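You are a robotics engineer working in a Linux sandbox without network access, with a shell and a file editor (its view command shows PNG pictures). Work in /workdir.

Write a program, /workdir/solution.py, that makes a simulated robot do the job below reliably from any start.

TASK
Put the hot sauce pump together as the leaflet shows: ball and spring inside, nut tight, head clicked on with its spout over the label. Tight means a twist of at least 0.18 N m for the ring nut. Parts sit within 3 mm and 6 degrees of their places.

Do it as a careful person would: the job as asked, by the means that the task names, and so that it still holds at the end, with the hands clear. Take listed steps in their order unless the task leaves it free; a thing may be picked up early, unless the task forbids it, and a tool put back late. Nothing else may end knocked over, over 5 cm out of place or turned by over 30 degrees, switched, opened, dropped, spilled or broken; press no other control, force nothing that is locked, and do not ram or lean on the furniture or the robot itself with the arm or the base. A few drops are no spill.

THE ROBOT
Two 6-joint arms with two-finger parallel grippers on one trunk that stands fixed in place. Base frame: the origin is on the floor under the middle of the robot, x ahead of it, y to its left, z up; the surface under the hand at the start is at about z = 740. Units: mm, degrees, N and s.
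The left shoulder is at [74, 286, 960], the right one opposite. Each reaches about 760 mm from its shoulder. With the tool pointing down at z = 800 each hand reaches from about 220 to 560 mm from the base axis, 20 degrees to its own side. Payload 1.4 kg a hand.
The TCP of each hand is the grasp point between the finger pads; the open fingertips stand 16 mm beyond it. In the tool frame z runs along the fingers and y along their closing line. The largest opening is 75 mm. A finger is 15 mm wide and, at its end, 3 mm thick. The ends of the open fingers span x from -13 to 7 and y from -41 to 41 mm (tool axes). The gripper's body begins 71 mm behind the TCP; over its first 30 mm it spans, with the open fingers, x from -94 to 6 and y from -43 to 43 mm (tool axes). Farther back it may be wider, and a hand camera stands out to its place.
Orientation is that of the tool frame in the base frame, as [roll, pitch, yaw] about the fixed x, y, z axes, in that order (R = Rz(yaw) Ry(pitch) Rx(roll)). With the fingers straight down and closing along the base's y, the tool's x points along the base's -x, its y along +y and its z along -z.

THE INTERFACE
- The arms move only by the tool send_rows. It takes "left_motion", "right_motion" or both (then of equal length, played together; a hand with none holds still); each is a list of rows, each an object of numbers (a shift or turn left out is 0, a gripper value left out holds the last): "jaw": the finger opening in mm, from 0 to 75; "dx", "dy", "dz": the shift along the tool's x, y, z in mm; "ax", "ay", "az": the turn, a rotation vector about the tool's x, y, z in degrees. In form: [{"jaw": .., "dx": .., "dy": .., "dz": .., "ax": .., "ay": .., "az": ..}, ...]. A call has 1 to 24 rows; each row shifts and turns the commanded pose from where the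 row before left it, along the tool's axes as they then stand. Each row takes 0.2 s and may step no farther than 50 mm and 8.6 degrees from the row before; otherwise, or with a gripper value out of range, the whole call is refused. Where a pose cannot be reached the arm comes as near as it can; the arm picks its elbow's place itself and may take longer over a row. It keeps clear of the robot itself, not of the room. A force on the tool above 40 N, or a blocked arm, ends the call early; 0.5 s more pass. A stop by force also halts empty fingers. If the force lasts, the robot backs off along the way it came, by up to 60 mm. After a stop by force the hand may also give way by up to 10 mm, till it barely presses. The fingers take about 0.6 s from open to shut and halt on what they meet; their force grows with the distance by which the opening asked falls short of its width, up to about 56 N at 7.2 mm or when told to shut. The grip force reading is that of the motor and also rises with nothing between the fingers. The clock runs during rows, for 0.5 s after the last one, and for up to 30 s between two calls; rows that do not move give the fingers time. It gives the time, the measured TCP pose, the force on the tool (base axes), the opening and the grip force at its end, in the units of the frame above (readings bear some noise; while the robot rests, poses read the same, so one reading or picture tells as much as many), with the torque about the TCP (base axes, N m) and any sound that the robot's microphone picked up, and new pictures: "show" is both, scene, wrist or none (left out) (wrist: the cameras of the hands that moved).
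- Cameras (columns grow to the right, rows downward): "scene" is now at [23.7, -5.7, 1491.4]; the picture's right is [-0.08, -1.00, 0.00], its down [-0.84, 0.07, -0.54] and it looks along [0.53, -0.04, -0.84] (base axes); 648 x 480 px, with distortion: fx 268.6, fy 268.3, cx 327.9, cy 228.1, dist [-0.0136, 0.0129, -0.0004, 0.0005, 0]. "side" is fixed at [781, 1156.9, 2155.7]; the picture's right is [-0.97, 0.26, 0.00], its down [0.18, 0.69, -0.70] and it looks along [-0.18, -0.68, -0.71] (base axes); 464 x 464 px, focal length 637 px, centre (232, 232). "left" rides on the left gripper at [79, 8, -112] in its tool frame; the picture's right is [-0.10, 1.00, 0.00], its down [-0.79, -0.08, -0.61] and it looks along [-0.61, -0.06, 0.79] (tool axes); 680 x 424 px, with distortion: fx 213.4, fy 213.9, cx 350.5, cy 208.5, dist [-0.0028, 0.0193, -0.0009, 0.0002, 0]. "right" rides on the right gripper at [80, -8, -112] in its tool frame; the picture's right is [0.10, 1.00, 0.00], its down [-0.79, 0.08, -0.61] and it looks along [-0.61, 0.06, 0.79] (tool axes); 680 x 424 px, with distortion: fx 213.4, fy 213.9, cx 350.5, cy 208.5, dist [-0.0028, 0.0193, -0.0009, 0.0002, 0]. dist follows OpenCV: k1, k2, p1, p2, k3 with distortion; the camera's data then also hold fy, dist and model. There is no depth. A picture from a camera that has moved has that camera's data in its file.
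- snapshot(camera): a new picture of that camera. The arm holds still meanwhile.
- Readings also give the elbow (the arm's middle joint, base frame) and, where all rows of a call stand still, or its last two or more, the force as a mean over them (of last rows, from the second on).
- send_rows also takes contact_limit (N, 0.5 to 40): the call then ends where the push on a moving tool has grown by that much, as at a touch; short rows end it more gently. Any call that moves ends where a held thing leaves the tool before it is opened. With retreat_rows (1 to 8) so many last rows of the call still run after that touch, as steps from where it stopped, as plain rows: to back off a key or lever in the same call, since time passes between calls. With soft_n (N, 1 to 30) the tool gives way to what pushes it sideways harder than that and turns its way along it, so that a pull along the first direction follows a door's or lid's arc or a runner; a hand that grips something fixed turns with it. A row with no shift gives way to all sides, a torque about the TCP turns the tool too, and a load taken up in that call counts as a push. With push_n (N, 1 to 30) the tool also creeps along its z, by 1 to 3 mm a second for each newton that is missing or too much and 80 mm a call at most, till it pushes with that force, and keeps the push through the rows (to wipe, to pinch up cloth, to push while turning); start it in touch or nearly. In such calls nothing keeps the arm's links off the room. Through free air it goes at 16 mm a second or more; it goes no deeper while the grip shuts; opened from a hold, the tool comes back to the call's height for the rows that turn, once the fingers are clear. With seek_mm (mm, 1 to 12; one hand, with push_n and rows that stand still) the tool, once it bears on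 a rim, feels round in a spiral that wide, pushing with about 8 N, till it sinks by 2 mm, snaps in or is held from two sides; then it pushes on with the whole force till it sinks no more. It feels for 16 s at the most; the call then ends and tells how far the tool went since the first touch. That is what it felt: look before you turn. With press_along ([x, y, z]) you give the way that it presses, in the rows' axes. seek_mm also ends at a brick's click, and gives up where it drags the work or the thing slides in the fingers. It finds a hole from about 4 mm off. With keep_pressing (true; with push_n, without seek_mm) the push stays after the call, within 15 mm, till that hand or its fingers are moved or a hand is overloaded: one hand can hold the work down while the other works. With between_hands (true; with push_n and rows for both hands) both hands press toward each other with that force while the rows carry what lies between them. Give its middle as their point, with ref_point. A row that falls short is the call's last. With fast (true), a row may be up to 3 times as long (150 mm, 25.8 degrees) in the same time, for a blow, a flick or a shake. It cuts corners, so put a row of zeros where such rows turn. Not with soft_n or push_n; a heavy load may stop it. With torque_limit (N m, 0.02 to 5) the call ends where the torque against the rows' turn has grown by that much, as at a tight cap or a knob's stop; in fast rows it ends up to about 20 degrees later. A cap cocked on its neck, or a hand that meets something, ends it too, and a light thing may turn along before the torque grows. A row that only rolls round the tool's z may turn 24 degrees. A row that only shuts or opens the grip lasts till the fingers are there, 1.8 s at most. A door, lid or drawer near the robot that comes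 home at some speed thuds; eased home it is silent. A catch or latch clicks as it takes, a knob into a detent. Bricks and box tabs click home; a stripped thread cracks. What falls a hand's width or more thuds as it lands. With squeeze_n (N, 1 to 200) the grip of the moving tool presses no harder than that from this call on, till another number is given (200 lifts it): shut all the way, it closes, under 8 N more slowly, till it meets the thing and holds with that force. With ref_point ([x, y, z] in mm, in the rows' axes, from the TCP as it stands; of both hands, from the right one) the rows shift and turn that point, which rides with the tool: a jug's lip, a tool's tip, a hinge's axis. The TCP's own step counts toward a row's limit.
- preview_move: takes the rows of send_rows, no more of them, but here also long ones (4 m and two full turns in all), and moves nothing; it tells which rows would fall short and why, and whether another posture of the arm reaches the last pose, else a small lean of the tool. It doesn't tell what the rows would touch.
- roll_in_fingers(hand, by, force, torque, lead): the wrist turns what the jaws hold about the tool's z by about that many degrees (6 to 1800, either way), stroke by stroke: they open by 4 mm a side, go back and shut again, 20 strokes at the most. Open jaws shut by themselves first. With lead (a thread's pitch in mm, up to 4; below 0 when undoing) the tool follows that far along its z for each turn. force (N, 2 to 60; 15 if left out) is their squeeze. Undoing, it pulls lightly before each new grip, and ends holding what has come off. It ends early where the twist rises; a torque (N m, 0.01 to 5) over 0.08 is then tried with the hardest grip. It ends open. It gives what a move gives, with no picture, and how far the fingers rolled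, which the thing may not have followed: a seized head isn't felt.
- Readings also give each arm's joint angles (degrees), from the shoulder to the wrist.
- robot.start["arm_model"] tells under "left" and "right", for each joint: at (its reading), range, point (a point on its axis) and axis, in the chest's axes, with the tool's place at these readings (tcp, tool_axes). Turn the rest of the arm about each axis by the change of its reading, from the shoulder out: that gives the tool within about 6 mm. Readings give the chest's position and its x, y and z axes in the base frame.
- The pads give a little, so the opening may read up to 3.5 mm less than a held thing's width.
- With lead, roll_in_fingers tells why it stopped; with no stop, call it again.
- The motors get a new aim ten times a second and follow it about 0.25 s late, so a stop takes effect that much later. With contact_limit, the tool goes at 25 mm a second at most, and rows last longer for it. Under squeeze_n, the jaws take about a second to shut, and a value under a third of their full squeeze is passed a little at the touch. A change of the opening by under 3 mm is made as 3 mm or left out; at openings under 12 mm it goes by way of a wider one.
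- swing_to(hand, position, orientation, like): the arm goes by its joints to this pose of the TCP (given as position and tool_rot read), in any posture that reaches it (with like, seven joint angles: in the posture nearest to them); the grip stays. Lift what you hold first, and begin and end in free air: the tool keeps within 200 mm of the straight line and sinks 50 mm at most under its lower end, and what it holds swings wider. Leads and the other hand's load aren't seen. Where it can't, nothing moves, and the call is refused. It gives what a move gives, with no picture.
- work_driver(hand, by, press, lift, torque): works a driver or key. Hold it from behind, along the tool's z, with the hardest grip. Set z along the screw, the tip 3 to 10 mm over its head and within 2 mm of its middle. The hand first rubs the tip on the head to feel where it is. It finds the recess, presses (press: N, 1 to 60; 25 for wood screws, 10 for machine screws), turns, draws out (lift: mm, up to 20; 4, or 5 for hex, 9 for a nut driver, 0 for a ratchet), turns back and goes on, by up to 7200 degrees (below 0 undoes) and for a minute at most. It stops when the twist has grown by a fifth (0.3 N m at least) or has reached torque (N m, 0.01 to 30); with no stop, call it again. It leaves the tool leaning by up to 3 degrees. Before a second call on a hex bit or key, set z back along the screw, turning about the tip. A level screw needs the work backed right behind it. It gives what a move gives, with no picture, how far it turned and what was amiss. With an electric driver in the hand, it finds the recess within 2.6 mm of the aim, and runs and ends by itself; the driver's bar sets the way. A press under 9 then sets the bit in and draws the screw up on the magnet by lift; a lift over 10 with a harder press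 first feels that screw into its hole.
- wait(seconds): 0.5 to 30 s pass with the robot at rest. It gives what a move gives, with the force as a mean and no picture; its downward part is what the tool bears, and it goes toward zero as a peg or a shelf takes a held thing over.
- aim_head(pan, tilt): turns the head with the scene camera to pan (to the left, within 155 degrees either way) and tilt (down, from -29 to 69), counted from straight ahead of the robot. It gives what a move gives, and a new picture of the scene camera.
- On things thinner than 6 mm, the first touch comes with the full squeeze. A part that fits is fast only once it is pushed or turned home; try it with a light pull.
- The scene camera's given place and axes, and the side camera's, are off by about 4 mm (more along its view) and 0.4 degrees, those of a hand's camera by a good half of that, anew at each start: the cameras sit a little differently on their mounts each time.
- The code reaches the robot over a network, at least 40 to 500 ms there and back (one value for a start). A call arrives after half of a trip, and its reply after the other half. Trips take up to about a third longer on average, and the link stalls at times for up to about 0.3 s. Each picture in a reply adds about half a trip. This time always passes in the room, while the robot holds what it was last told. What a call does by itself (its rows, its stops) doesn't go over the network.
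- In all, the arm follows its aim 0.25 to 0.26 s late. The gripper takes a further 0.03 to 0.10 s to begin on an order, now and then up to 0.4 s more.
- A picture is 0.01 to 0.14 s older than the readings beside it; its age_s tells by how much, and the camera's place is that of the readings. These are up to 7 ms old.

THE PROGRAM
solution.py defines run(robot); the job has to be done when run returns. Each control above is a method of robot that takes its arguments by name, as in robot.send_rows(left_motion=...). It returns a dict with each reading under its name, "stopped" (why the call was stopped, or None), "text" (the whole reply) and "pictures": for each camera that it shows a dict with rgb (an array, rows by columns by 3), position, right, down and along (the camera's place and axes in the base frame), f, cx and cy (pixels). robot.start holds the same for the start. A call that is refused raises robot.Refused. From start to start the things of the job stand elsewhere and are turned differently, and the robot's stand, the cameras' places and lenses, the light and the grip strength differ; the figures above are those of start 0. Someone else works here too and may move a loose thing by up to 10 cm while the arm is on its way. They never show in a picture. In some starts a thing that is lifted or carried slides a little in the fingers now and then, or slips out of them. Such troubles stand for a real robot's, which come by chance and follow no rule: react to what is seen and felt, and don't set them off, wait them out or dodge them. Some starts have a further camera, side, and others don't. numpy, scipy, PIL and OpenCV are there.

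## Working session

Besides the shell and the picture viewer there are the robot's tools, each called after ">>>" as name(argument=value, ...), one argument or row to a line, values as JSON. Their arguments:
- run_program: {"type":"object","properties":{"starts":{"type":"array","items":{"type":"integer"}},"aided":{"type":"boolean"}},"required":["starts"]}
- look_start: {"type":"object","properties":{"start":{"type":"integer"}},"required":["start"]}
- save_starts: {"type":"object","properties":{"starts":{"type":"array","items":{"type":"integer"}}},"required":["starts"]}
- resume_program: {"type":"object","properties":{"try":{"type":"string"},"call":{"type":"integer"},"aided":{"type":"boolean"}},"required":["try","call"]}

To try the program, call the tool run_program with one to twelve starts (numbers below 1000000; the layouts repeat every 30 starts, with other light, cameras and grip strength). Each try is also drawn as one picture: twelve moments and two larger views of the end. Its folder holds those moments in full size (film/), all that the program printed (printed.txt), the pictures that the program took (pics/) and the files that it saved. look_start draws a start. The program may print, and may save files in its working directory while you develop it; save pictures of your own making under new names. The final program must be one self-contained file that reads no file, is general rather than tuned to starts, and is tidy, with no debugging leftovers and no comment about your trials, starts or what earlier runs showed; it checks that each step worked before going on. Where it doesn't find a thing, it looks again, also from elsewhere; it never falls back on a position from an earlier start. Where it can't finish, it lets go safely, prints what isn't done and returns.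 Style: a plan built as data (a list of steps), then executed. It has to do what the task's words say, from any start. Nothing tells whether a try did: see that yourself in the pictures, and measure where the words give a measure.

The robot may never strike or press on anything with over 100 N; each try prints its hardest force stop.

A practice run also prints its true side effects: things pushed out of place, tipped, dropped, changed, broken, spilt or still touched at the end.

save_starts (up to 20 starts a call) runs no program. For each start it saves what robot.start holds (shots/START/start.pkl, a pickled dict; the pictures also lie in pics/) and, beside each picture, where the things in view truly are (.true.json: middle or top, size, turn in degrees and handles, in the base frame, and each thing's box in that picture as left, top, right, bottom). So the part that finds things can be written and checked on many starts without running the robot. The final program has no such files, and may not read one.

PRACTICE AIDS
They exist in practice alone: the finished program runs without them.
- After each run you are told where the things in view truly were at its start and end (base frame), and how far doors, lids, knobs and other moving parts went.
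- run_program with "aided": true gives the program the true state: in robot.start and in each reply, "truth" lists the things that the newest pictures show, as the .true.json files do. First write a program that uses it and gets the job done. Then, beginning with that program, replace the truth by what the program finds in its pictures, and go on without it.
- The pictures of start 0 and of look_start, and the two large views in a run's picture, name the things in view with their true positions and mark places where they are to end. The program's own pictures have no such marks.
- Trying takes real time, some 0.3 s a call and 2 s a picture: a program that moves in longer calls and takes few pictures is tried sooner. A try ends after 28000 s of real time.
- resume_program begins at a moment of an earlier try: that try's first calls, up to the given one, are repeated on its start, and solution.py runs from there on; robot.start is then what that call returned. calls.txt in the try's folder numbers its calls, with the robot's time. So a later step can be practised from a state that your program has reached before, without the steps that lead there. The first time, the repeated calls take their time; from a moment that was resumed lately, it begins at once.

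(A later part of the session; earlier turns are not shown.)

```bash
cd /workdir && cat src/a_geometry.py src/b_solids.py src/d_parts.py src/e_view.py src/f_world.py
```

```text
import copy
import itertools
import math
from dataclasses import dataclass, replace
from functools import cached_property, partial

import cv2
import numpy as np
from scipy import ndimage
from scipy.spatial.transform import Rotation

# --------------------------------------------------------------------------- geometry (mm, degrees)

X, Y, Z = np.eye(3)
TABLE = 740.0


def norm(v):
    return float(np.linalg.norm(v))


def unit(v):
    v = np.asarray(v, float)
    return v / (np.linalg.norm(v, axis=-1, keepdims=True) + 1e-12)


def turn(vector):
    """Rotation matrix of a rotation vector."""
    return cv2.Rodrigues(np.radians(np.asarray(vector, float)))[0]


def turn_of(matrix):
    """Rotation vector of a rotation matrix."""
    return Rotation.from_matrix(matrix[:3, :3]).as_rotvec(degrees=True)


def frame(position=(0, 0, 0), axes=np.eye(3)):
    pose = np.eye(4)
    pose[:3, :3], pose[:3, 3] = axes, position
    return pose


def inverse(pose):
    return frame(-pose[:3, :3].T @ pose[:3, 3], pose[:3, :3].T)


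def carry(pose, points):
    return np.asarray(points, float) @ pose[:3, :3].T + pose[:3, 3]


def moved(pose, shift):
    return frame(pose[:3, 3] + shift, pose[:3, :3])


def nudged(pose, step):
    """The pose shifted by step[:3] and turned about its own origin by step[3:], in the outer axes."""
    return frame(pose[:3, 3] + step[:3], turn(step[3:]) @ pose[:3, :3])


def gap(pose, origin):
    """The step that nudges origin to pose."""
    return np.r_[pose[:3, 3] - origin[:3, 3], turn_of(pose[:3, :3] @ origin[:3, :3].T)]


def swing_onto(a, b):
    """The shortest rotation that takes direction a to direction b."""
    axis = np.cross(a, b)
    if norm(axis) < 1e-9:
        axis = np.cross(a, X if abs(unit(a)[0]) < 0.9 else Y)
    return turn(unit(axis) * angle_between(a, b))


def angle_between(a, b):
    return math.degrees(math.atan2(norm(np.cross(a, b)), np.dot(a, b)))


def bearing(v):
    return math.degrees(math.atan2(v[1], v[0]))


def toward(degrees):
    return np.array([math.cos(math.radians(degrees)), math.sin(math.radians(degrees)), 0.0])


def wrap(degrees, period=360.0):
    return (degrees + period / 2) % period - period / 2


def flat(v):
    return np.array([v[0], v[1], 0.0])


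# --------------------------------------------------------------------------- solids and their edges
# edges(eye) gives points, tangents, outward directions and whether each point lies on the outline
# (1: unless the thing itself lies behind it, 2: always);
# depth(eye, ends) gives how far each sight line from the eye to an end runs through the solid;
# distance(points) gives how far each point lies outside it.


def span_between(origin, step, low, high):
    step = np.where(np.abs(step) < 1e-9, 1e-9, step)
    a, b = (low - origin) / step, (high - origin) / step
    return np.minimum(a, b), np.maximum(a, b)


def span_within(origin, step, radius):
    a = np.einsum("ij,ij->i", step, step) + 1e-12
    b = step @ origin
    root = np.sqrt(np.maximum(b * b - a * (origin @ origin - radius ** 2), 0))
    return (-b - root) / a, (-b + root) / a


def overlap(*spans):
    low, high = 0.0, 1.0
    for a, b in spans:
        low, high = np.maximum(low, a), np.minimum(high, b)
    return np.maximum(high - low, 0)


def outside_of(*excesses):
    return np.sqrt(sum(np.maximum(e, 0) ** 2 for e in excesses)) + np.minimum(np.max(excesses, axis=0), 0)


def spokes(count):
    a = (np.arange(count) + 0.5) * 2 * math.pi / count
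    return np.c_[np.cos(a), np.sin(a), np.zeros(count)]


def segment(a, b, outward, outline, pitch):
    count = max(2, int(norm(b - a) / pitch))
    share = (np.arange(count)[:, None] + 0.5) / count
    return a + share * (b - a), np.tile(unit(b - a), (count, 1)), np.tile(outward, (count, 1)), np.full(count, int(outline))


@dataclass
class Round:
    """A cylinder along z, with a bore if that is given."""
    radius: float
    low: float
    high: float
    bore: float = 0.0
    rims: str = "low high"
    at: np.ndarray = None

    def edges(self, eye, pitch):
        found = []
        for name, z, up in (("low", self.low, -1), ("high", self.high, 1)):
            for radius, side in ((self.radius, 1), (self.bore, -1)):
                if radius and name in self.rims:
                    out = spokes(max(12, int(2 * math.pi * radius / pitch)))
                    points = radius * out + z * Z
                    wall_seen = side * np.einsum("ij,ij->i", out, eye - points) > 0
                    face_seen = up * (eye[2] - z) > 0
                    outward = side * out if face_seen else np.tile(up * Z, (len(out), 1))
                    keep = wall_seen | face_seen
                    found.append((points[keep], np.cross(Z, out)[keep], outward[keep], (wall_seen != face_seen)[keep] + 0))
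        away = norm(eye[:2])
        if away > self.radius:
            for side in (-1, 1):
                out = toward(bearing(eye) + side * math.degrees(math.acos(self.radius / away)))
                found.append(segment(self.radius * out + self.low * Z, self.radius * out + self.high * Z, out, True, pitch))
        return found

    def depth(self, eye, ends):
        step = ends - eye
        spans = [span_between(eye[2], step[:, 2], self.low, self.high), span_within(eye[:2], step[:, :2], self.radius)]
        inside = overlap(*spans)
        if self.bore:
            inside = inside - overlap(*spans, span_within(eye[:2], step[:, :2], self.bore))
        return inside * np.linalg.norm(step, axis=1)

    def distance(self, points):
        x, y, z = np.moveaxis(points, -1, 0)
        return outside_of(np.hypot(x, y) - self.radius, np.maximum(self.low - z, z - self.high))


@dataclass
class Turned:
    """A smooth body about the z axis, of which only the outline shows. Its profile lists radius and height."""
    profile: tuple
    at: np.ndarray = None

    def edges(self, eye, pitch):
        profile, found = np.array(self.profile, float), []
        normals = unit(np.diff(profile, axis=0)[:, ::-1] * (1, -1))
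        grazing = (normals * (profile[:-1] - (0, eye[2]))).sum(1) / (normals[:, 0] * norm(eye[:2]) + 1e-9)
        limits = np.arccos(np.clip(grazing, -1, 1))

        def around(angles, pair):
            angles = np.atleast_1d(angles) + math.atan2(eye[1], eye[0])
            return np.c_[pair[0] * np.cos(angles), pair[0] * np.sin(angles), np.full(len(angles), pair[1])]

        for i, side in itertools.product(range(len(normals)), (1, -1)):
            if 0 < limits[i] < math.pi:
                ends = [around(side * limits[i], pair)[0] for pair in (profile[i], profile[i + 1], normals[i])]
                found.append(segment(*ends, True, pitch))
            if i and limits[i] != limits[i - 1] and np.linalg.det(normals[i - 1:i + 1]) > 0:
                count = math.ceil(abs(limits[i] - limits[i - 1]) * profile[i, 0] / pitch)
                angles = side * (limits[i - 1] + (limits[i] - limits[i - 1]) * (np.arange(count) + 0.5) / count)
                outward = around(angles, unit(normals[i] + normals[i - 1]))
                found.append((around(angles, profile[i]), np.cross(Z, around(angles, (1, 0))), outward, np.full(count, 1)))
        return found

    @cached_property
    def core(self):
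        return [Round(min(a[0], b[0]), a[1], b[1]) for a, b in zip(self.profile, self.profile[1:]) if b[1] > a[1]]

    def depth(self, eye, ends):
        return sum(piece.depth(eye, ends) for piece in self.core)

    def distance(self, points):
        return np.min([piece.distance(points) for piece in self.core], axis=0) - 1


@dataclass
class Block:
    """A box about the z axis."""
    half_x: float
    half_y: float
    low: float
    high: float
    creases: bool = True
    at: np.ndarray = None

    def edges(self, eye, pitch):
        low, high = np.array([-self.half_x, -self.half_y, self.low]), np.array([self.half_x, self.half_y, self.high])
        seen, found = (eye < low, eye > high), []
        for along, i, j in ((0, 1, 2), (1, 0, 2), (2, 0, 1)):
            for m, n in ((0, 0), (0, 1), (1, 0), (1, 1)):
                if seen[m][i] + 0 + seen[n][j] in ((1, 2) if self.creases else (1,)):
                    a, outward = low.copy(), np.zeros(3)
                    a[i], a[j] = (low, high)[m][i], (low, high)[n][j]
                    b = a.copy()
                    b[along] = high[along]
                    outward[i if seen[n][j] else j] = 2 * (m if seen[n][j] else n) - 1
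                    found.append(segment(a, b, outward, seen[m][i] != seen[n][j], 1.5 * pitch))
        return found

    def spans(self, eye, step, inset=0.0):
        halves = (self.half_x - inset, self.half_y - inset)
        return [span_between(eye[2], step[:, 2], self.low, self.high)] + [
            span_between(eye[i], step[:, i], -half, half) for i, half in enumerate(halves)]

    def depth(self, eye, ends):
        return overlap(*self.spans(eye, ends - eye)) * np.linalg.norm(ends - eye, axis=1)

    def across(self, points):
        return outside_of(np.abs(points[..., 0]) - self.half_x, np.abs(points[..., 1]) - self.half_y)

    def distance(self, points):
        return outside_of(self.across(points), np.maximum(self.low - points[..., 2], points[..., 2] - self.high))


@dataclass
class Pot(Block):
    """An open box with rounded corners, whose rim shows as a bright line."""
    wall: float = 3.0
    corner: float = 4.5

    def edges(self, eye, pitch):
        half, found = np.array([self.half_x, self.half_y, 0.0]), []
        for out, along in ((X, Y), (-X, Y), (Y, X), (-Y, X)):
            run = (half - self.corner - 2) * along
            for inset, z, outward, on_rim in ((0, self.high, out, True), (self.wall, self.high, -out, True),
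                                              (self.wall, self.low + 4.5, -out, False), (0.3, self.low + 0.7, out - Z, False)):
                middle = (half - inset) * out + z * Z
                found.append(segment(middle - run, middle + run, outward, 2 * on_rim, 1.5 * pitch))
        for signs in ((1, 1, 0), (1, -1, 0), (-1, 1, 0), (-1, -1, 0)):
            middle = (half - self.corner) * signs
            sides = Round(self.corner, self.low + 4, self.high - 4, rims="").edges(eye - middle, 1.5 * pitch)
            found += [(p + middle, t, o, 0 * outline) for p, t, o, outline in sides if (o[0] * signs >= 0).all()]
        return found

    def depth(self, eye, ends):
        step, cut = ends - eye, self.half_x + self.half_y - self.corner
        spans = self.spans(eye, step) + [span_between(eye @ d, step @ d, -cut, cut) for d in (X + Y, X - Y)]
        return (overlap(*spans) - overlap(*spans, *self.spans(eye, step, self.wall))) * np.linalg.norm(step, axis=1)

    def across(self, points):
        return np.abs(super().across(points) + self.wall / 2) - self.wall / 2


@dataclass
class Sphere:
    radius: float
    at: np.ndarray = None

    def edges(self, eye, pitch):
        sine = self.radius / norm(eye)
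        ring = spokes(max(12, int(2 * math.pi * self.radius / pitch))) @ swing_onto(Z, eye).T
        out = sine * unit(eye) + math.sqrt(max(1 - sine ** 2, 0)) * ring
        return [(self.radius * out, np.cross(unit(eye), ring), out, np.full(len(out), 1))]

    def depth(self, eye, ends):
        step = ends - eye
        return overlap(span_within(eye, step, self.radius)) * np.linalg.norm(step, axis=1)

    def distance(self, points):
        return np.linalg.norm(points, axis=-1) - self.radius


@dataclass
class Wires:
    """Bare edges that hide nothing: each a start, an end and an outward direction."""
    lines: list
    at: np.ndarray = None

    def edges(self, eye, pitch):
        return [segment(a, b, outward, True, pitch) for a, b, outward in self.lines]

    def depth(self, eye, ends):
        return np.zeros(len(ends))


PLAIN, DARK, BRIGHT, RED, BLUE = (0, 0, 0), (-1, -1, -1), (1, 1, 1), (1, -0.7, -0.7), (-1, 0, 0.8)
WIRY = None


@dataclass
class Shape:
    """The solids of one thing. Its tint is the way its colour differs from what is usually behind it;
    a wiry thing stands out only by its texture."""
    solids: list
    tint: tuple = PLAIN

    def edges(self, eye, pitch):
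        found = []
        for solid in self.solids:
            if solid.at is None:
                found += solid.edges(eye, pitch)
            else:
                axes = solid.at[:3, :3].T
                found += [(carry(solid.at, p), t @ axes, o @ axes, outline)
                          for p, t, o, outline in solid.edges(carry(inverse(solid.at), eye), pitch)]
        return [np.concatenate(column) for column in zip(*found)]

    def depth(self, eye, ends):
        total = np.zeros(len(ends))
        for solid in self.solids:
            if solid.at is None:
                total += solid.depth(eye, ends)
            else:
                back = inverse(solid.at)
                total += solid.depth(carry(back, eye), carry(back, ends))
        return total

    def distance(self, points):
        return np.min([solid.distance(points if solid.at is None else carry(inverse(solid.at), points))
                       for solid in self.solids], axis=0)


# --------------------------------------------------------------------------- the things of the job
# Each thing's frame has its origin at the middle of its foot and z up along its axis.


@dataclass
class Pinch:
    height: float               # where on the thing's axis the pads take it
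    width: float
    depth: float                # how far behind the fingertips that point lies
    floor: float = 1.0          # the fingertips stay above this height
    squeeze: float = 30.0


@dataclass
class Kind:
    shape: Shape
    height: float
    radius: float
    cue: str                    # what makes it stand out from the table
    levels: tuple               # the heights at which that cue is looked for, the lowest first
    symmetry: float = 0.0       # the turn about z that maps it onto itself; 0: any
    pinch: Pinch = None
    lying: tuple = None         # on its side: how high its foot's middle lies, and the angle of its axis to the vertical
    side_pinch: Pinch = None    # how it is taken then
    plate: float = 0.0          # the height of a flat top on which other things may stand


def tube(start, end, radius):
    start, end = np.array(start, float), np.array(end, float)
    return Round(radius, 0, norm(end - start), rims="", at=frame(start, swing_onto(Z, end - start)))


def socket(x, y, radius, top):
    return Round(radius, 14, top, radius - 3, rims="high", at=frame((x, y, 0)))


JAR, LID, BARREL, BALL, SPRING, PLUNGER, NUT, COLLAR, HEAD, BOARD, LEAFLET = (
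    "jar", "lid", "barrel", "ball", "spring", "plunger", "nut", "collar", "head", "board", "leaflet")
KINDS = {
    LID: Kind(Shape([Block(56, 76, 8, 12, creases=False), Round(21, 12, 30, 17.1)], DARK), 30, 94, "dark", (11,), 180,
              Pinch(22, 42, 7, floor=13.5, squeeze=200), plate=12),
    BOARD: Kind(Shape([Block(80, 65, 0, 14), socket(-45, 35.5, 15, 44), socket(45, 35.5, 17, 26),
< truncated lines 394-500 >
...   points: np.ndarray
    pixels: np.ndarray
    normals: np.ndarray
    outline: np.ndarray
    share: float


def edges_in(view, shape, pose, blockers=(), spacing=2.5):
    eye = inverse(pose)[:3, 3]
    points, tangents, outward, outline = shape.edges(eye, max(1.0, spacing * norm(eye) / view.focal[0]))
    facing = shape.depth(eye, points + 0.15 * outward + 0.3 * unit(eye - points)) < 0.05
    points, tangents, outward, outline = points[facing], tangents[facing], outward[facing], outline[facing]
    outline = outline > (shape.depth(eye, eye + 3 * (points + 0.7 * outward - eye)) > 0.05)
    if shape.tint is WIRY:
        points, tangents, outward, outline = points[outline], tangents[outline], outward[outline], outline[outline]
    ahead = carry(pose, points)
    seen = view.shows(ahead)
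    for other, back in blockers:
        if seen.any():
            seen[seen] = other.depth(back[:3, 3], carry(back, ahead[seen])) < 0.8
    pixels = view.pixels(ahead[seen])
    normals = unit(view.pixels(carry(pose, points[seen] + 0.1 * tangents[seen])) - pixels)[:, ::-1] * (-1, 1)
    side = ((view.pixels(carry(pose, points[seen] + 0.1 * outward[seen])) - pixels) * normals).sum(1)
    return Edges(points[seen], pixels, normals * np.sign(side)[:, None], outline[seen], seen.sum() / max(len(seen), 1))


def nearest_edges(view, edges, tint, reach):
    """For each edge point the offset along its normal to the likeliest edge in the picture, and its weight."""
    offsets = np.arange(-math.ceil(2.5 * reach) - 1, math.ceil(2.5 * reach) + 2.0)
    places = edges.pixels[:, None] + offsets[:, None] * edges.normals[:, None]
    value = view.strength(places, edges.normals[:, None], edges.outline[:, None], tint)
    inner = value[:, 1:-1]
    weight = ((inner >= value[:, :-2]) & (inner > value[:, 2:])) * inner ** 2 / (inner ** 2 + view.knee ** 2)
    i, j = np.arange(len(value)), (weight * np.exp(-0.5 * (offsets[1:-1] / reach) ** 2)).argmax(1)
    a, b, c = value[i, j], value[i, j + 1], value[i, j + 2]
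    return offsets[j + 1] + np.clip(0.5 * (a - c) / np.minimum(a - 2 * b + c, -1e-6), -0.5, 0.5), weight[i, j]


def pixel_rates(view, edges, pose):
    """How far each edge point moves along its normal as the pose is nudged."""
    ahead = carry(pose, edges.points)
    lateral = edges.normals * view.focal / ahead[:, 2:]
    rates = np.c_[lateral, -(lateral * ahead[:, :2]).sum(1) / ahead[:, 2]]
    return np.c_[rates, np.radians(np.cross(ahead - pose[:3, 3], rates))]


@dataclass
class Fit:
    """A shape fitted to a view. For a step s from the expected pose, its misfit is s.weight.s - 2 pull.s."""
    pose: np.ndarray
    score: float = 0.0
    weight: np.ndarray = None
    pull: np.ndarray = None
    edges: Edges = None
    surprise: float = 0.0       # standard deviations from the expected pose


def fit_from(view, shape, pose, expected, spread, blockers, reaches):
    prior = np.zeros((7, 7))
    prior[:6, :6], prior[6, 6] = np.linalg.inv(spread), (WIRY_BIAS if shape.tint is WIRY else OUTLINE_BIAS) ** -2
    bias = 0.0
    for reach in reaches:
        edges = edges_in(view, shape, pose, blockers)
        if len(edges.points) < 6:
            return Fit(pose)
        offsets, strength = nearest_edges(view, edges, shape.tint, reach)
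        rates, step = np.c_[pixel_rates(view, edges, pose), edges.outline], np.r_[np.zeros(6), bias]
        so_far = np.r_[gap(pose, expected), 0.0]
        for _ in range(3):
            weights = strength / (1 + ((rates @ step - offsets) / (0.6 * reach)) ** 2) / EDGE_NOISE ** 2
            weight, pull = rates.T @ (rates * weights[:, None]), rates.T @ (weights * offsets)
            step = np.linalg.solve(weight + prior, pull - prior @ so_far)
        pose, bias = nudged(pose, step[:6]), step[6]
    surprise = math.sqrt(gap(pose, expected) @ prior[:6, :6] @ gap(pose, expected))
    if surprise > FARFETCHED:
        return Fit(expected, edges=edges)
    score = float(np.mean(strength * np.exp(-0.5 * ((rates @ step - offsets) / (0.9 if shape.tint is WIRY else 0.6)) ** 2)))
    pull = pull + weight @ so_far
    through_bias = weight[:6, 6] / (weight[6, 6] + prior[6, 6])
    weight, pull = weight[:6, :6] - np.outer(through_bias, weight[6, :6]), pull[:6] - through_bias * pull[6]
    return Fit(pose, score, weight, pull, edges, surprise)


def likely_shifts(view, shape, pose, spread, blockers):
    """The likeliest nudges of the pose, within its spread, that slide the shape's image onto edges."""
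    edges = edges_in(view, shape, pose, blockers, 4.0)
    if len(edges.points) < 5:
        return []
    middle = carry(pose, edges.points).mean(0)
    rates = pixel_rates(view, Edges(np.tile(edges.points.mean(0), (2, 1)), None, np.eye(2), None, 1), pose)
    scatter = rates @ spread @ rates.T + 0.3 * np.eye(2)
    reach = np.minimum(3.2 * np.sqrt(np.diag(scatter)), 45.0)
    if reach.max() < 3.5:
        return [np.zeros(6)]
    stride = 1.0 if reach.max() < 15 or middle[2] > 12 * np.ptp(edges.points, axis=0).max() else 1.5
    grid = np.stack(np.meshgrid(*[stride * np.arange(-int(r / stride), int(r / stride) + 1) for r in reach]), -1)
    pick = slice(None, None, len(edges.points) // 90 + 1)
    value = view.strength(edges.pixels[pick, None, None] + grid, edges.normals[pick, None, None],
                          edges.outline[pick, None, None], shape.tint)
    value = cv2.GaussianBlur((value / (value + 1.5 * view.knee)).mean(0), (0, 0), 0.9)
    value *= np.exp(-0.02 * np.einsum("...i,ij,...j", grid, np.linalg.inv(scatter), grid))
    peaks = np.argwhere(value == ndimage.maximum_filter(value, 5))
    peaks = sorted(map(tuple, peaks), key=lambda p: -value[p])[:3]
    return [spread @ rates.T @ np.linalg.solve(scatter, grid[p]) for p in peaks if value[p] >= 0.6 * value[peaks[0]]]


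def fit_shape(view, shape, expected, spread, blockers=()):
    """The best fit of a shape whose pose is expected with this covariance."""
    edges = edges_in(view, shape, expected, blockers, 6.0)
    if len(edges.points) < 4:
        return Fit(expected)
    rates = pixel_rates(view, edges, expected)
    doubt = math.sqrt(np.einsum("ij,jk,ik->i", rates, spread, rates).max())
    widest = min(doubt, 0.08 * np.ptp(edges.pixels, axis=0).max())
    reaches = [r for r in (6, 4, 3, 2) if r < 1.5 * widest] + [1.4, 1, 1]
    fits = [fit_from(view, shape, nudged(expected, step), expected, spread, blockers, reaches)
            for step in likely_shifts(view, shape, expected, spread, blockers)]
    return max(fits + [Fit(expected, edges=edges)], key=lambda fit: fit.score)


# --------------------------------------------------------------------------- what is known, as a Kalman filter
# Its state holds each arm's joint errors (lasting offsets, and play that changes with every move),
# each camera's seat on its hand, and each thing's pose on what carries it.

JOINT_OFFSET = np.array([1.0, 1.0, 1.0, 2.2, 2.2, 2.2])
JOINT_PLAY = np.array([0.18, 0.08, 0.08, 0.1, 0.1, 0.12])
CAMERA_SEAT = (2.2, 2.2, 2.2, 0.3, 0.3, 0.3)
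ON_TABLE = (8.0, 8.0, 0.15, 0.1, 0.1, 4.0)
JOSTLED = np.array([5.0, 5.0, 0.05, 0.05, 0.05, 3.0])
SLID = np.array([2.0, 0.4, 3.0, 1.0, 6.0, 4.0])
GOOD_FIT = 0.36
GLIMPSE = 0.22
CLOSE_RANGE = 220.0     # within this the ball shows a plain outline too


def camera_of(hand):
    return hand + " camera"


@dataclass
class Node:
    slot: slice
    parent: str = None
    pose: np.ndarray = None


class World:
    def __init__(self):
        names = [camera_of(hand) for hand in HANDS] + list(KINDS)
        self.nodes = {hand: Node(slice(12 * i, 12 * i + 12)) for i, hand in enumerate(HANDS)}
        self.nodes.update({name: Node(slice(24 + 6 * i, 30 + 6 * i)) for i, name in enumerate(names)})
        self.cov = np.diag(np.r_[JOINT_OFFSET, JOINT_PLAY, JOINT_OFFSET, JOINT_PLAY, np.ones(6 * len(names))] ** 2)
        self.joints = {}
        self.error = {hand: np.zeros(12) for hand in HANDS}

    def known(self):
        return [name for name in KINDS if self.root(name) in HANDS or self.nodes[self.root(name)].pose is not None]

    def standing(self):
        return [name for name in self.known() if self.root(name) not in HANDS]

    def held_by(self, hand):
        return next((name for name in self.known() if self.nodes[name].parent == hand), None)

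    def root(self, name):
        parent = self.nodes[name].parent
        return name if parent is None else self.root(parent)

    def posture(self, hand):
        return self.joints[hand] + self.error[hand][:6] + self.error[hand][6:]

    def pose(self, name):
        if name is None:
            return np.eye(4)
        if name in HANDS:
            return tool_pose(name, self.posture(name))
        return self.pose(self.nodes[name].parent) @ self.nodes[name].pose

    def put(self, name, pose, spread, parent=None):
        """Set a pose anew, given in the base frame, with spreads along and about its parent's axes."""
        node = self.nodes[name]
        node.parent, node.pose = parent, inverse(self.pose(parent)) @ pose
        self.cov[node.slot, :] = self.cov[:, node.slot] = 0
        self.loosen(name, spread)

    def loosen(self, name, spread):
        slot = self.nodes[name].slot
        self.cov[slot, slot] += np.diag(np.square(spread)) if np.ndim(spread) == 1 else spread

    def slacken(self, name, size=1.0):
        """Allow for an arm having bent, or for a thing having slid in the fingers or been jostled where it stands."""
        node = self.nodes[name]
        if name in HANDS:
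            self.loosen(name, size * np.r_[np.zeros(6), 2.5 * JOINT_PLAY])
        elif node.parent in HANDS:
            about_tcp = np.eye(6)
            about_tcp[:3, 3:] = np.radians(np.cross(np.eye(3), node.pose[:3, 3] - 8 * Z)).T
            self.loosen(name, about_tcp @ np.diag(np.square(size * SLID)) @ about_tcp.T)
        else:
            self.loosen(name, size * JOSTLED)

    def forget(self, name):
        self.nodes[name].parent = self.nodes[name].pose = None

    def adopt(self, other):
        self.nodes, self.cov, self.error = other.nodes, other.cov, other.error

    def arm_moved(self, hand, joints, shaken=False, drift=0.008):
        travel = np.abs(joints - self.joints.get(hand, joints))
        kept = np.r_[np.ones(6), np.exp(-(travel + 2.0 * shaken) / 0.4)]
        slot = self.nodes[hand].slot
        self.joints[hand] = joints
        self.error[hand] *= kept
        self.cov[slot, :] *= kept[:, None]
        self.cov[:, slot] *= kept
        play = np.sqrt(JOINT_PLAY ** 2 * (1 - kept[6:] ** 2) + 0.02 ** 2)
        self.loosen(hand, np.r_[np.full(6, drift * math.sqrt(travel.sum())), play])

    def revisit(self, shot):
        """Take the arm to stand as it stood for an earlier picture."""
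        self.arm_moved(shot.hand, shot.joints, drift=0.0)
        self.slacken(shot.hand, 0.7)

    def camera_at(self, shot):
        return tool_pose(shot.hand, shot.joints + self.error[shot.hand][:6]) @ self.nodes[camera_of(shot.hand)].pose

    def motion(self, name, point):
        """How a point that rides on a node shifts and turns with each element of the state."""
        rates = np.zeros((6, len(self.cov)))
        while name is not None:
            node = self.nodes[name]
            if name in HANDS:
                for i, (place, axes) in enumerate(joint_frames(name, self.posture(name))):
                    axis = joint_sign(name, i) * axes[:, JOINT_AXIS[i]]
                    column = np.r_[np.radians(np.cross(axis, point - place)), axis]
                    rates[:, node.slot.start + i] = rates[:, node.slot.start + 6 + i] = column
            else:
                axes, lever = self.pose(node.parent)[:3, :3], point - self.pose(name)[:3, 3]
                rates[:, node.slot] = np.block([[axes, np.radians(np.cross(axes.T, lever)).T], [0 * axes, axes]])
            name = node.parent
        return rates

    def seen_from(self, name, observer):
        """A node's pose in another's frame, and how that is nudged by each element of the state."""
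        pose, base = self.pose(name), self.pose(observer)
        rates = self.motion(name, pose[:3, 3]) - self.motion(observer, pose[:3, 3])
        return inverse(base) @ pose, np.kron(np.eye(2), base[:3, :3].T) @ rates

    def blockers(self, camera, name):
        """The other things that may stand in the line of sight to this one."""
        eye = self.pose(camera)
        target = carry(inverse(eye) @ self.pose(name), Z * KINDS[name].height / 2)
        found = []
        for other in self.known():
            pose = inverse(eye) @ self.pose(other)
            middle = carry(pose, Z * KINDS[other].height / 2)
            nearest = target * np.clip(middle @ target / (target @ target), 0, 1)
            sizes = [math.hypot(KINDS[n].radius, KINDS[n].height / 2) for n in (name, other)]
            if other != name and norm(middle - nearest) < sum(sizes):
                found.append((KINDS[other].shape, inverse(pose)))
        return found

    def fit(self, view, hand, name, shape=None):
        """Fit a thing where it is expected in a hand's picture."""
        expected, rates = self.seen_from(name, camera_of(hand))
        blockers = [] if shape else self.blockers(camera_of(hand), name)
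        spread = rates @ self.cov @ rates.T + self.doubt(name, expected)
        shapes = [shape or KINDS[name].shape]
        if name == BALL and norm(expected[:3, 3]) < CLOSE_RANGE:
            shapes.append(Shape(shapes[0].solids))
        return max((fit_shape(view, each, expected, spread, blockers) for each in shapes), key=lambda fit: fit.score)

    def absorb(self, hand, name, fit):
        """Take in a fit that was made just now."""
        expected, rates = self.seen_from(name, camera_of(hand))
        spread = rates @ self.cov @ rates.T + self.doubt(name, expected)
        gain = self.cov @ rates.T @ np.linalg.inv(np.eye(6) + fit.weight @ spread)
        change = gain @ fit.pull
        self.cov -= gain @ fit.weight @ rates @ self.cov
        self.cov = (self.cov + self.cov.T) / 2
        for key, node in self.nodes.items():
            if key in HANDS:
                self.error[key] += change[node.slot]
            elif node.pose is not None:
                node.pose = nudged(node.pose, change[node.slot])

    def doubt(self, name, pose):
        """Covariance of the errors that remain in a fit however many edges it has. They grow with the range,
        and are greater for a small thing half hidden by the fingers."""
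        distance, ray = norm(pose[:3, 3]), unit(pose[:3, 3])
        across, along, turned = max(distance, 120) / 900, distance / (25 if name == BALL else 80 if name == HEAD else 350), 0.15
        if self.nodes[name].parent in HANDS and name not in BULKY:
            across, along, turned = (0.8, 7.0, 3.0) if KINDS[name].shape.tint is WIRY else (0.3, 3.0, 1.5)
        doubt = np.diag(np.repeat([across, turned], 3) ** 2)
        doubt[:3, :3] += np.outer(ray, ray) * along ** 2
        return doubt
```

```bash
cd /workdir && sed -n 36,70p src/d_parts.py; sed -n 1,80p src/e_view.py
```

```text
JAR, LID, BARREL, BALL, SPRING, PLUNGER, NUT, COLLAR, HEAD, BOARD, LEAFLET = (
    "jar", "lid", "barrel", "ball", "spring", "plunger", "nut", "collar", "head", "board", "leaflet")
KINDS = {
    LID: Kind(Shape([Block(56, 76, 8, 12, creases=False), Round(21, 12, 30, 17.1)], DARK), 30, 94, "dark", (11,), 180,
              Pinch(22, 42, 7, floor=13.5, squeeze=200), plate=12),
    BOARD: Kind(Shape([Block(80, 65, 0, 14), socket(-45, 35.5, 15, 44), socket(45, 35.5, 17, 26),
                       socket(-45, -35.5, 16.5, 26)], BLUE), 44, 103, "blue", (13,), 360, plate=14),
    JAR: Kind(Shape([Pot(55, 75, 0, 113)], BRIGHT), 113, 93, "texture", (112,), 180, Pinch(102, 4, 8, squeeze=200)),
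    LEAFLET: Kind(Shape([Block(210, 25, 0, 306, at=frame(axes=turn(-30 * X)) @ frame(25 * Y)),
                         Block(225, 120, 0, 5, at=frame(115 * Y))]), 265, 290, "white", (8,), 360),
    NUT: Kind(Shape([Round(25.2, 0, 20.5, 8.05)], DARK), 21, 25, "dark", (18,), pinch=Pinch(11, 50, 7, floor=2, squeeze=45)),
    HEAD: Kind(Shape([Turned(((0, 0), (16.05, 0), (16, 13), (18.85, 20.2), (18.8, 26.4), (12, 28.3), (0, 29))),
                      tube((0, -19, 19), (0, -86, 19), 5.9), tube((0, -98.25, 12), (0, -98.25, 0), 5.9)], RED),
               29, 105, "red", (21,), 360, Pinch(22, 38, 10, squeeze=200)),
    COLLAR: Kind(Shape([Round(12, 0, 14, 8.3)], RED), 14, 12, "red", (9,), pinch=Pinch(7, 24, 5.5, floor=0),
                 lying=(12, 90), side_pinch=Pinch(7, 24, 5, floor=0)),
    BARREL: Kind(Shape([Round(11.8, 0, 26, rims="low"), Round(16.4, 26, 101.5, 14.3, rims="low"),
                        Round(19.8, 101.5, 104, 14.3)]), 104, 20, "texture", (10, 102.5, 102.5),
                 pinch=Pinch(102.7, 39.6, 8, squeeze=40), lying=(14.9, 87.3), side_pinch=Pinch(55, 32.4, 8)),
    PLUNGER: Kind(Shape([Round(13.2, 0, 15.4), Round(6.85, 15.4, 81, rims="high")]), 81, 13, "texture", (10, 45, 76),
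                  pinch=Pinch(66, 13.8, 10, squeeze=40), lying=(13.3, 94.5), side_pinch=Pinch(48, 13.8, 5, squeeze=40)),
    SPRING: Kind(Shape([Round(11.7, 1.2, 38.9)], WIRY), 40, 11.5, "texture", (8, 32), pinch=Pinch(31, 23, 9),
                 lying=(11.5, 90), side_pinch=Pinch(22, 23, 7)),
    BALL: Kind(Shape([Sphere(7, frame((0, 0, 7)))], WIRY), 14, 7, "texture", (7,),
               pinch=Pinch(7, 14, 4.5, floor=-1, squeeze=20)),
}
BULKY = (LID, BOARD, JAR, LEAFLET)
RIM = np.array([(x, y, 119) for x in np.linspace(-55, 55, 5) for y in np.linspace(-75, 75, 7) if abs(x) > 50 or abs(y) > 70])
LABEL = np.array([(x, -75, z) for x in np.linspace(-36, 36, 9) for z in (55, 62, 71, 78)], float)


# --------------------------------------------------------------------------- fitting shapes to pictures

EDGE_NOISE = 0.45       # px
OUTLINE_BIAS = 0.25     # px by which blur may swell or shrink a whole outline
WIRY_BIAS = 2.0         # the same for an outline of texture
FARFETCHED = 6.0        # standard deviations from the expected pose beyond which a fit is not believed


def sampled(image, pixels):
    """The image's values at any array of pixel places."""
    places = np.asarray(pixels, np.float32).reshape(-1, 2)
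    rows = np.zeros((len(places) // 512 + 1, 512, 2), np.float32)
    rows.reshape(-1, 2)[:len(places)] = places
    values = cv2.remap(image, rows, None, cv2.INTER_LINEAR).reshape((-1,) + image.shape[2:])
    return values[:len(places)].reshape(np.shape(pixels)[:-1] + image.shape[2:])


def step_up(value, threshold, softness):
    return np.clip(0.5 + (value - threshold) / (2 * softness), 0, 1)


class View:
    """One picture of a hand's camera. Points are given in the camera's frame."""

    def __init__(self, picture):
        self.focal = np.array([picture["f"], picture.get("fy", picture["f"])], float)
        self.centre = np.array([picture["cx"], picture["cy"]], float)
        self.lens = np.array(picture.get("dist", np.zeros(5)), float)
        self.colour = cv2.GaussianBlur(picture["rgb"].astype(np.float32), (0, 0), 0.7)
        self.slope = np.dstack([cv2.Sobel(self.colour, -1, *order, ksize=1) / 2 for order in ((1, 0), (0, 1))])
        self.busy = np.sqrt(2 * (self.slope ** 2).mean(2))
        self.knee = max(2.2, 2.5 * float(np.median(self.busy)))
        self.free = np.ones(self.busy.shape, np.uint8)

    def texture(self, contrast):
        """Near 1 in and between edges of this contrast that lie close together, near 0 on smooth or blue surfaces."""
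        not_blue = cv2.dilate(step_up(self.colour[..., 0] / (self.colour[..., 2] + 1), 0.78, 0.08), np.ones((3, 3)))
        edgy = not_blue * self.busy ** 2 / (self.busy ** 2 + (contrast * self.knee) ** 2)
        closed = cv2.morphologyEx(edgy, cv2.MORPH_CLOSE, cv2.getStructuringElement(cv2.MORPH_ELLIPSE, (7, 7)))
        return cv2.GaussianBlur(closed, (0, 0), 0.8)

    @cached_property
    def wiry(self):
        return self.texture(2.5)

    def pixels(self, points):
        p = points[..., :2] / np.maximum(points[..., 2:], 1.0)
        x, y = p[..., :1], p[..., 1:]
        k1, k2, p1, p2, k3 = self.lens
        r = np.minimum(x * x + y * y, 5.0)
        skew = np.concatenate([2 * p1 * x * y + p2 * (r + 2 * x * x), p1 * (r + 2 * y * y) + 2 * p2 * x * y], -1)
        return (p * (1 + r * (k1 + r * (k2 + r * k3))) + skew) * self.focal + self.centre

    def cover(self, hulls):
        """Leave out the parts of the picture that show these convex pieces."""
        for hull in hulls:
            cv2.fillConvexPoly(self.free, cv2.convexHull(np.round(self.pixels(hull)).astype(np.int32)), 0)
        self.free = cv2.erode(self.free, np.ones((5, 5), np.uint8))

    def shows(self, points):
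        pixels = np.round(self.pixels(points)).astype(int)
        inside = (points[..., 2] > 20) & (pixels >= 4).all(-1) & (pixels < np.array(self.free.shape[::-1]) - 4).all(-1)
        inside &= np.linalg.norm(points[..., :2], axis=-1) < 2 * points[..., 2]
        pixels[~inside] = 0
        return inside & (self.free[pixels[..., 1], pixels[..., 0]] > 0)

    def strength(self, pixels, normals, outline, tint):
        """How much of an edge lies across each normal, at each of the places given for it (edge, place, 2)."""
        if tint is WIRY:
            inner, outer = (sampled(self.wiry, pixels + beyond * normals) for beyond in (0.3, 2.3))
            return 8 * self.knee * np.maximum(inner - outer, 0)
        dx, dy = sampled(self.slope[..., :3], pixels), sampled(self.slope[..., 3:], pixels)
        nx, ny = normals[..., :1], normals[..., 1:]
        across, along = dx * nx + dy * ny, dy * nx - dx * ny
        value = np.sqrt((across ** 2).mean(-1)) - 0.7 * np.sqrt((along ** 2).mean(-1))
        return np.where(outline & (across @ np.array(tint, np.float32) > 0), 0, np.maximum(value, 0))


@dataclass
class Edges:
```

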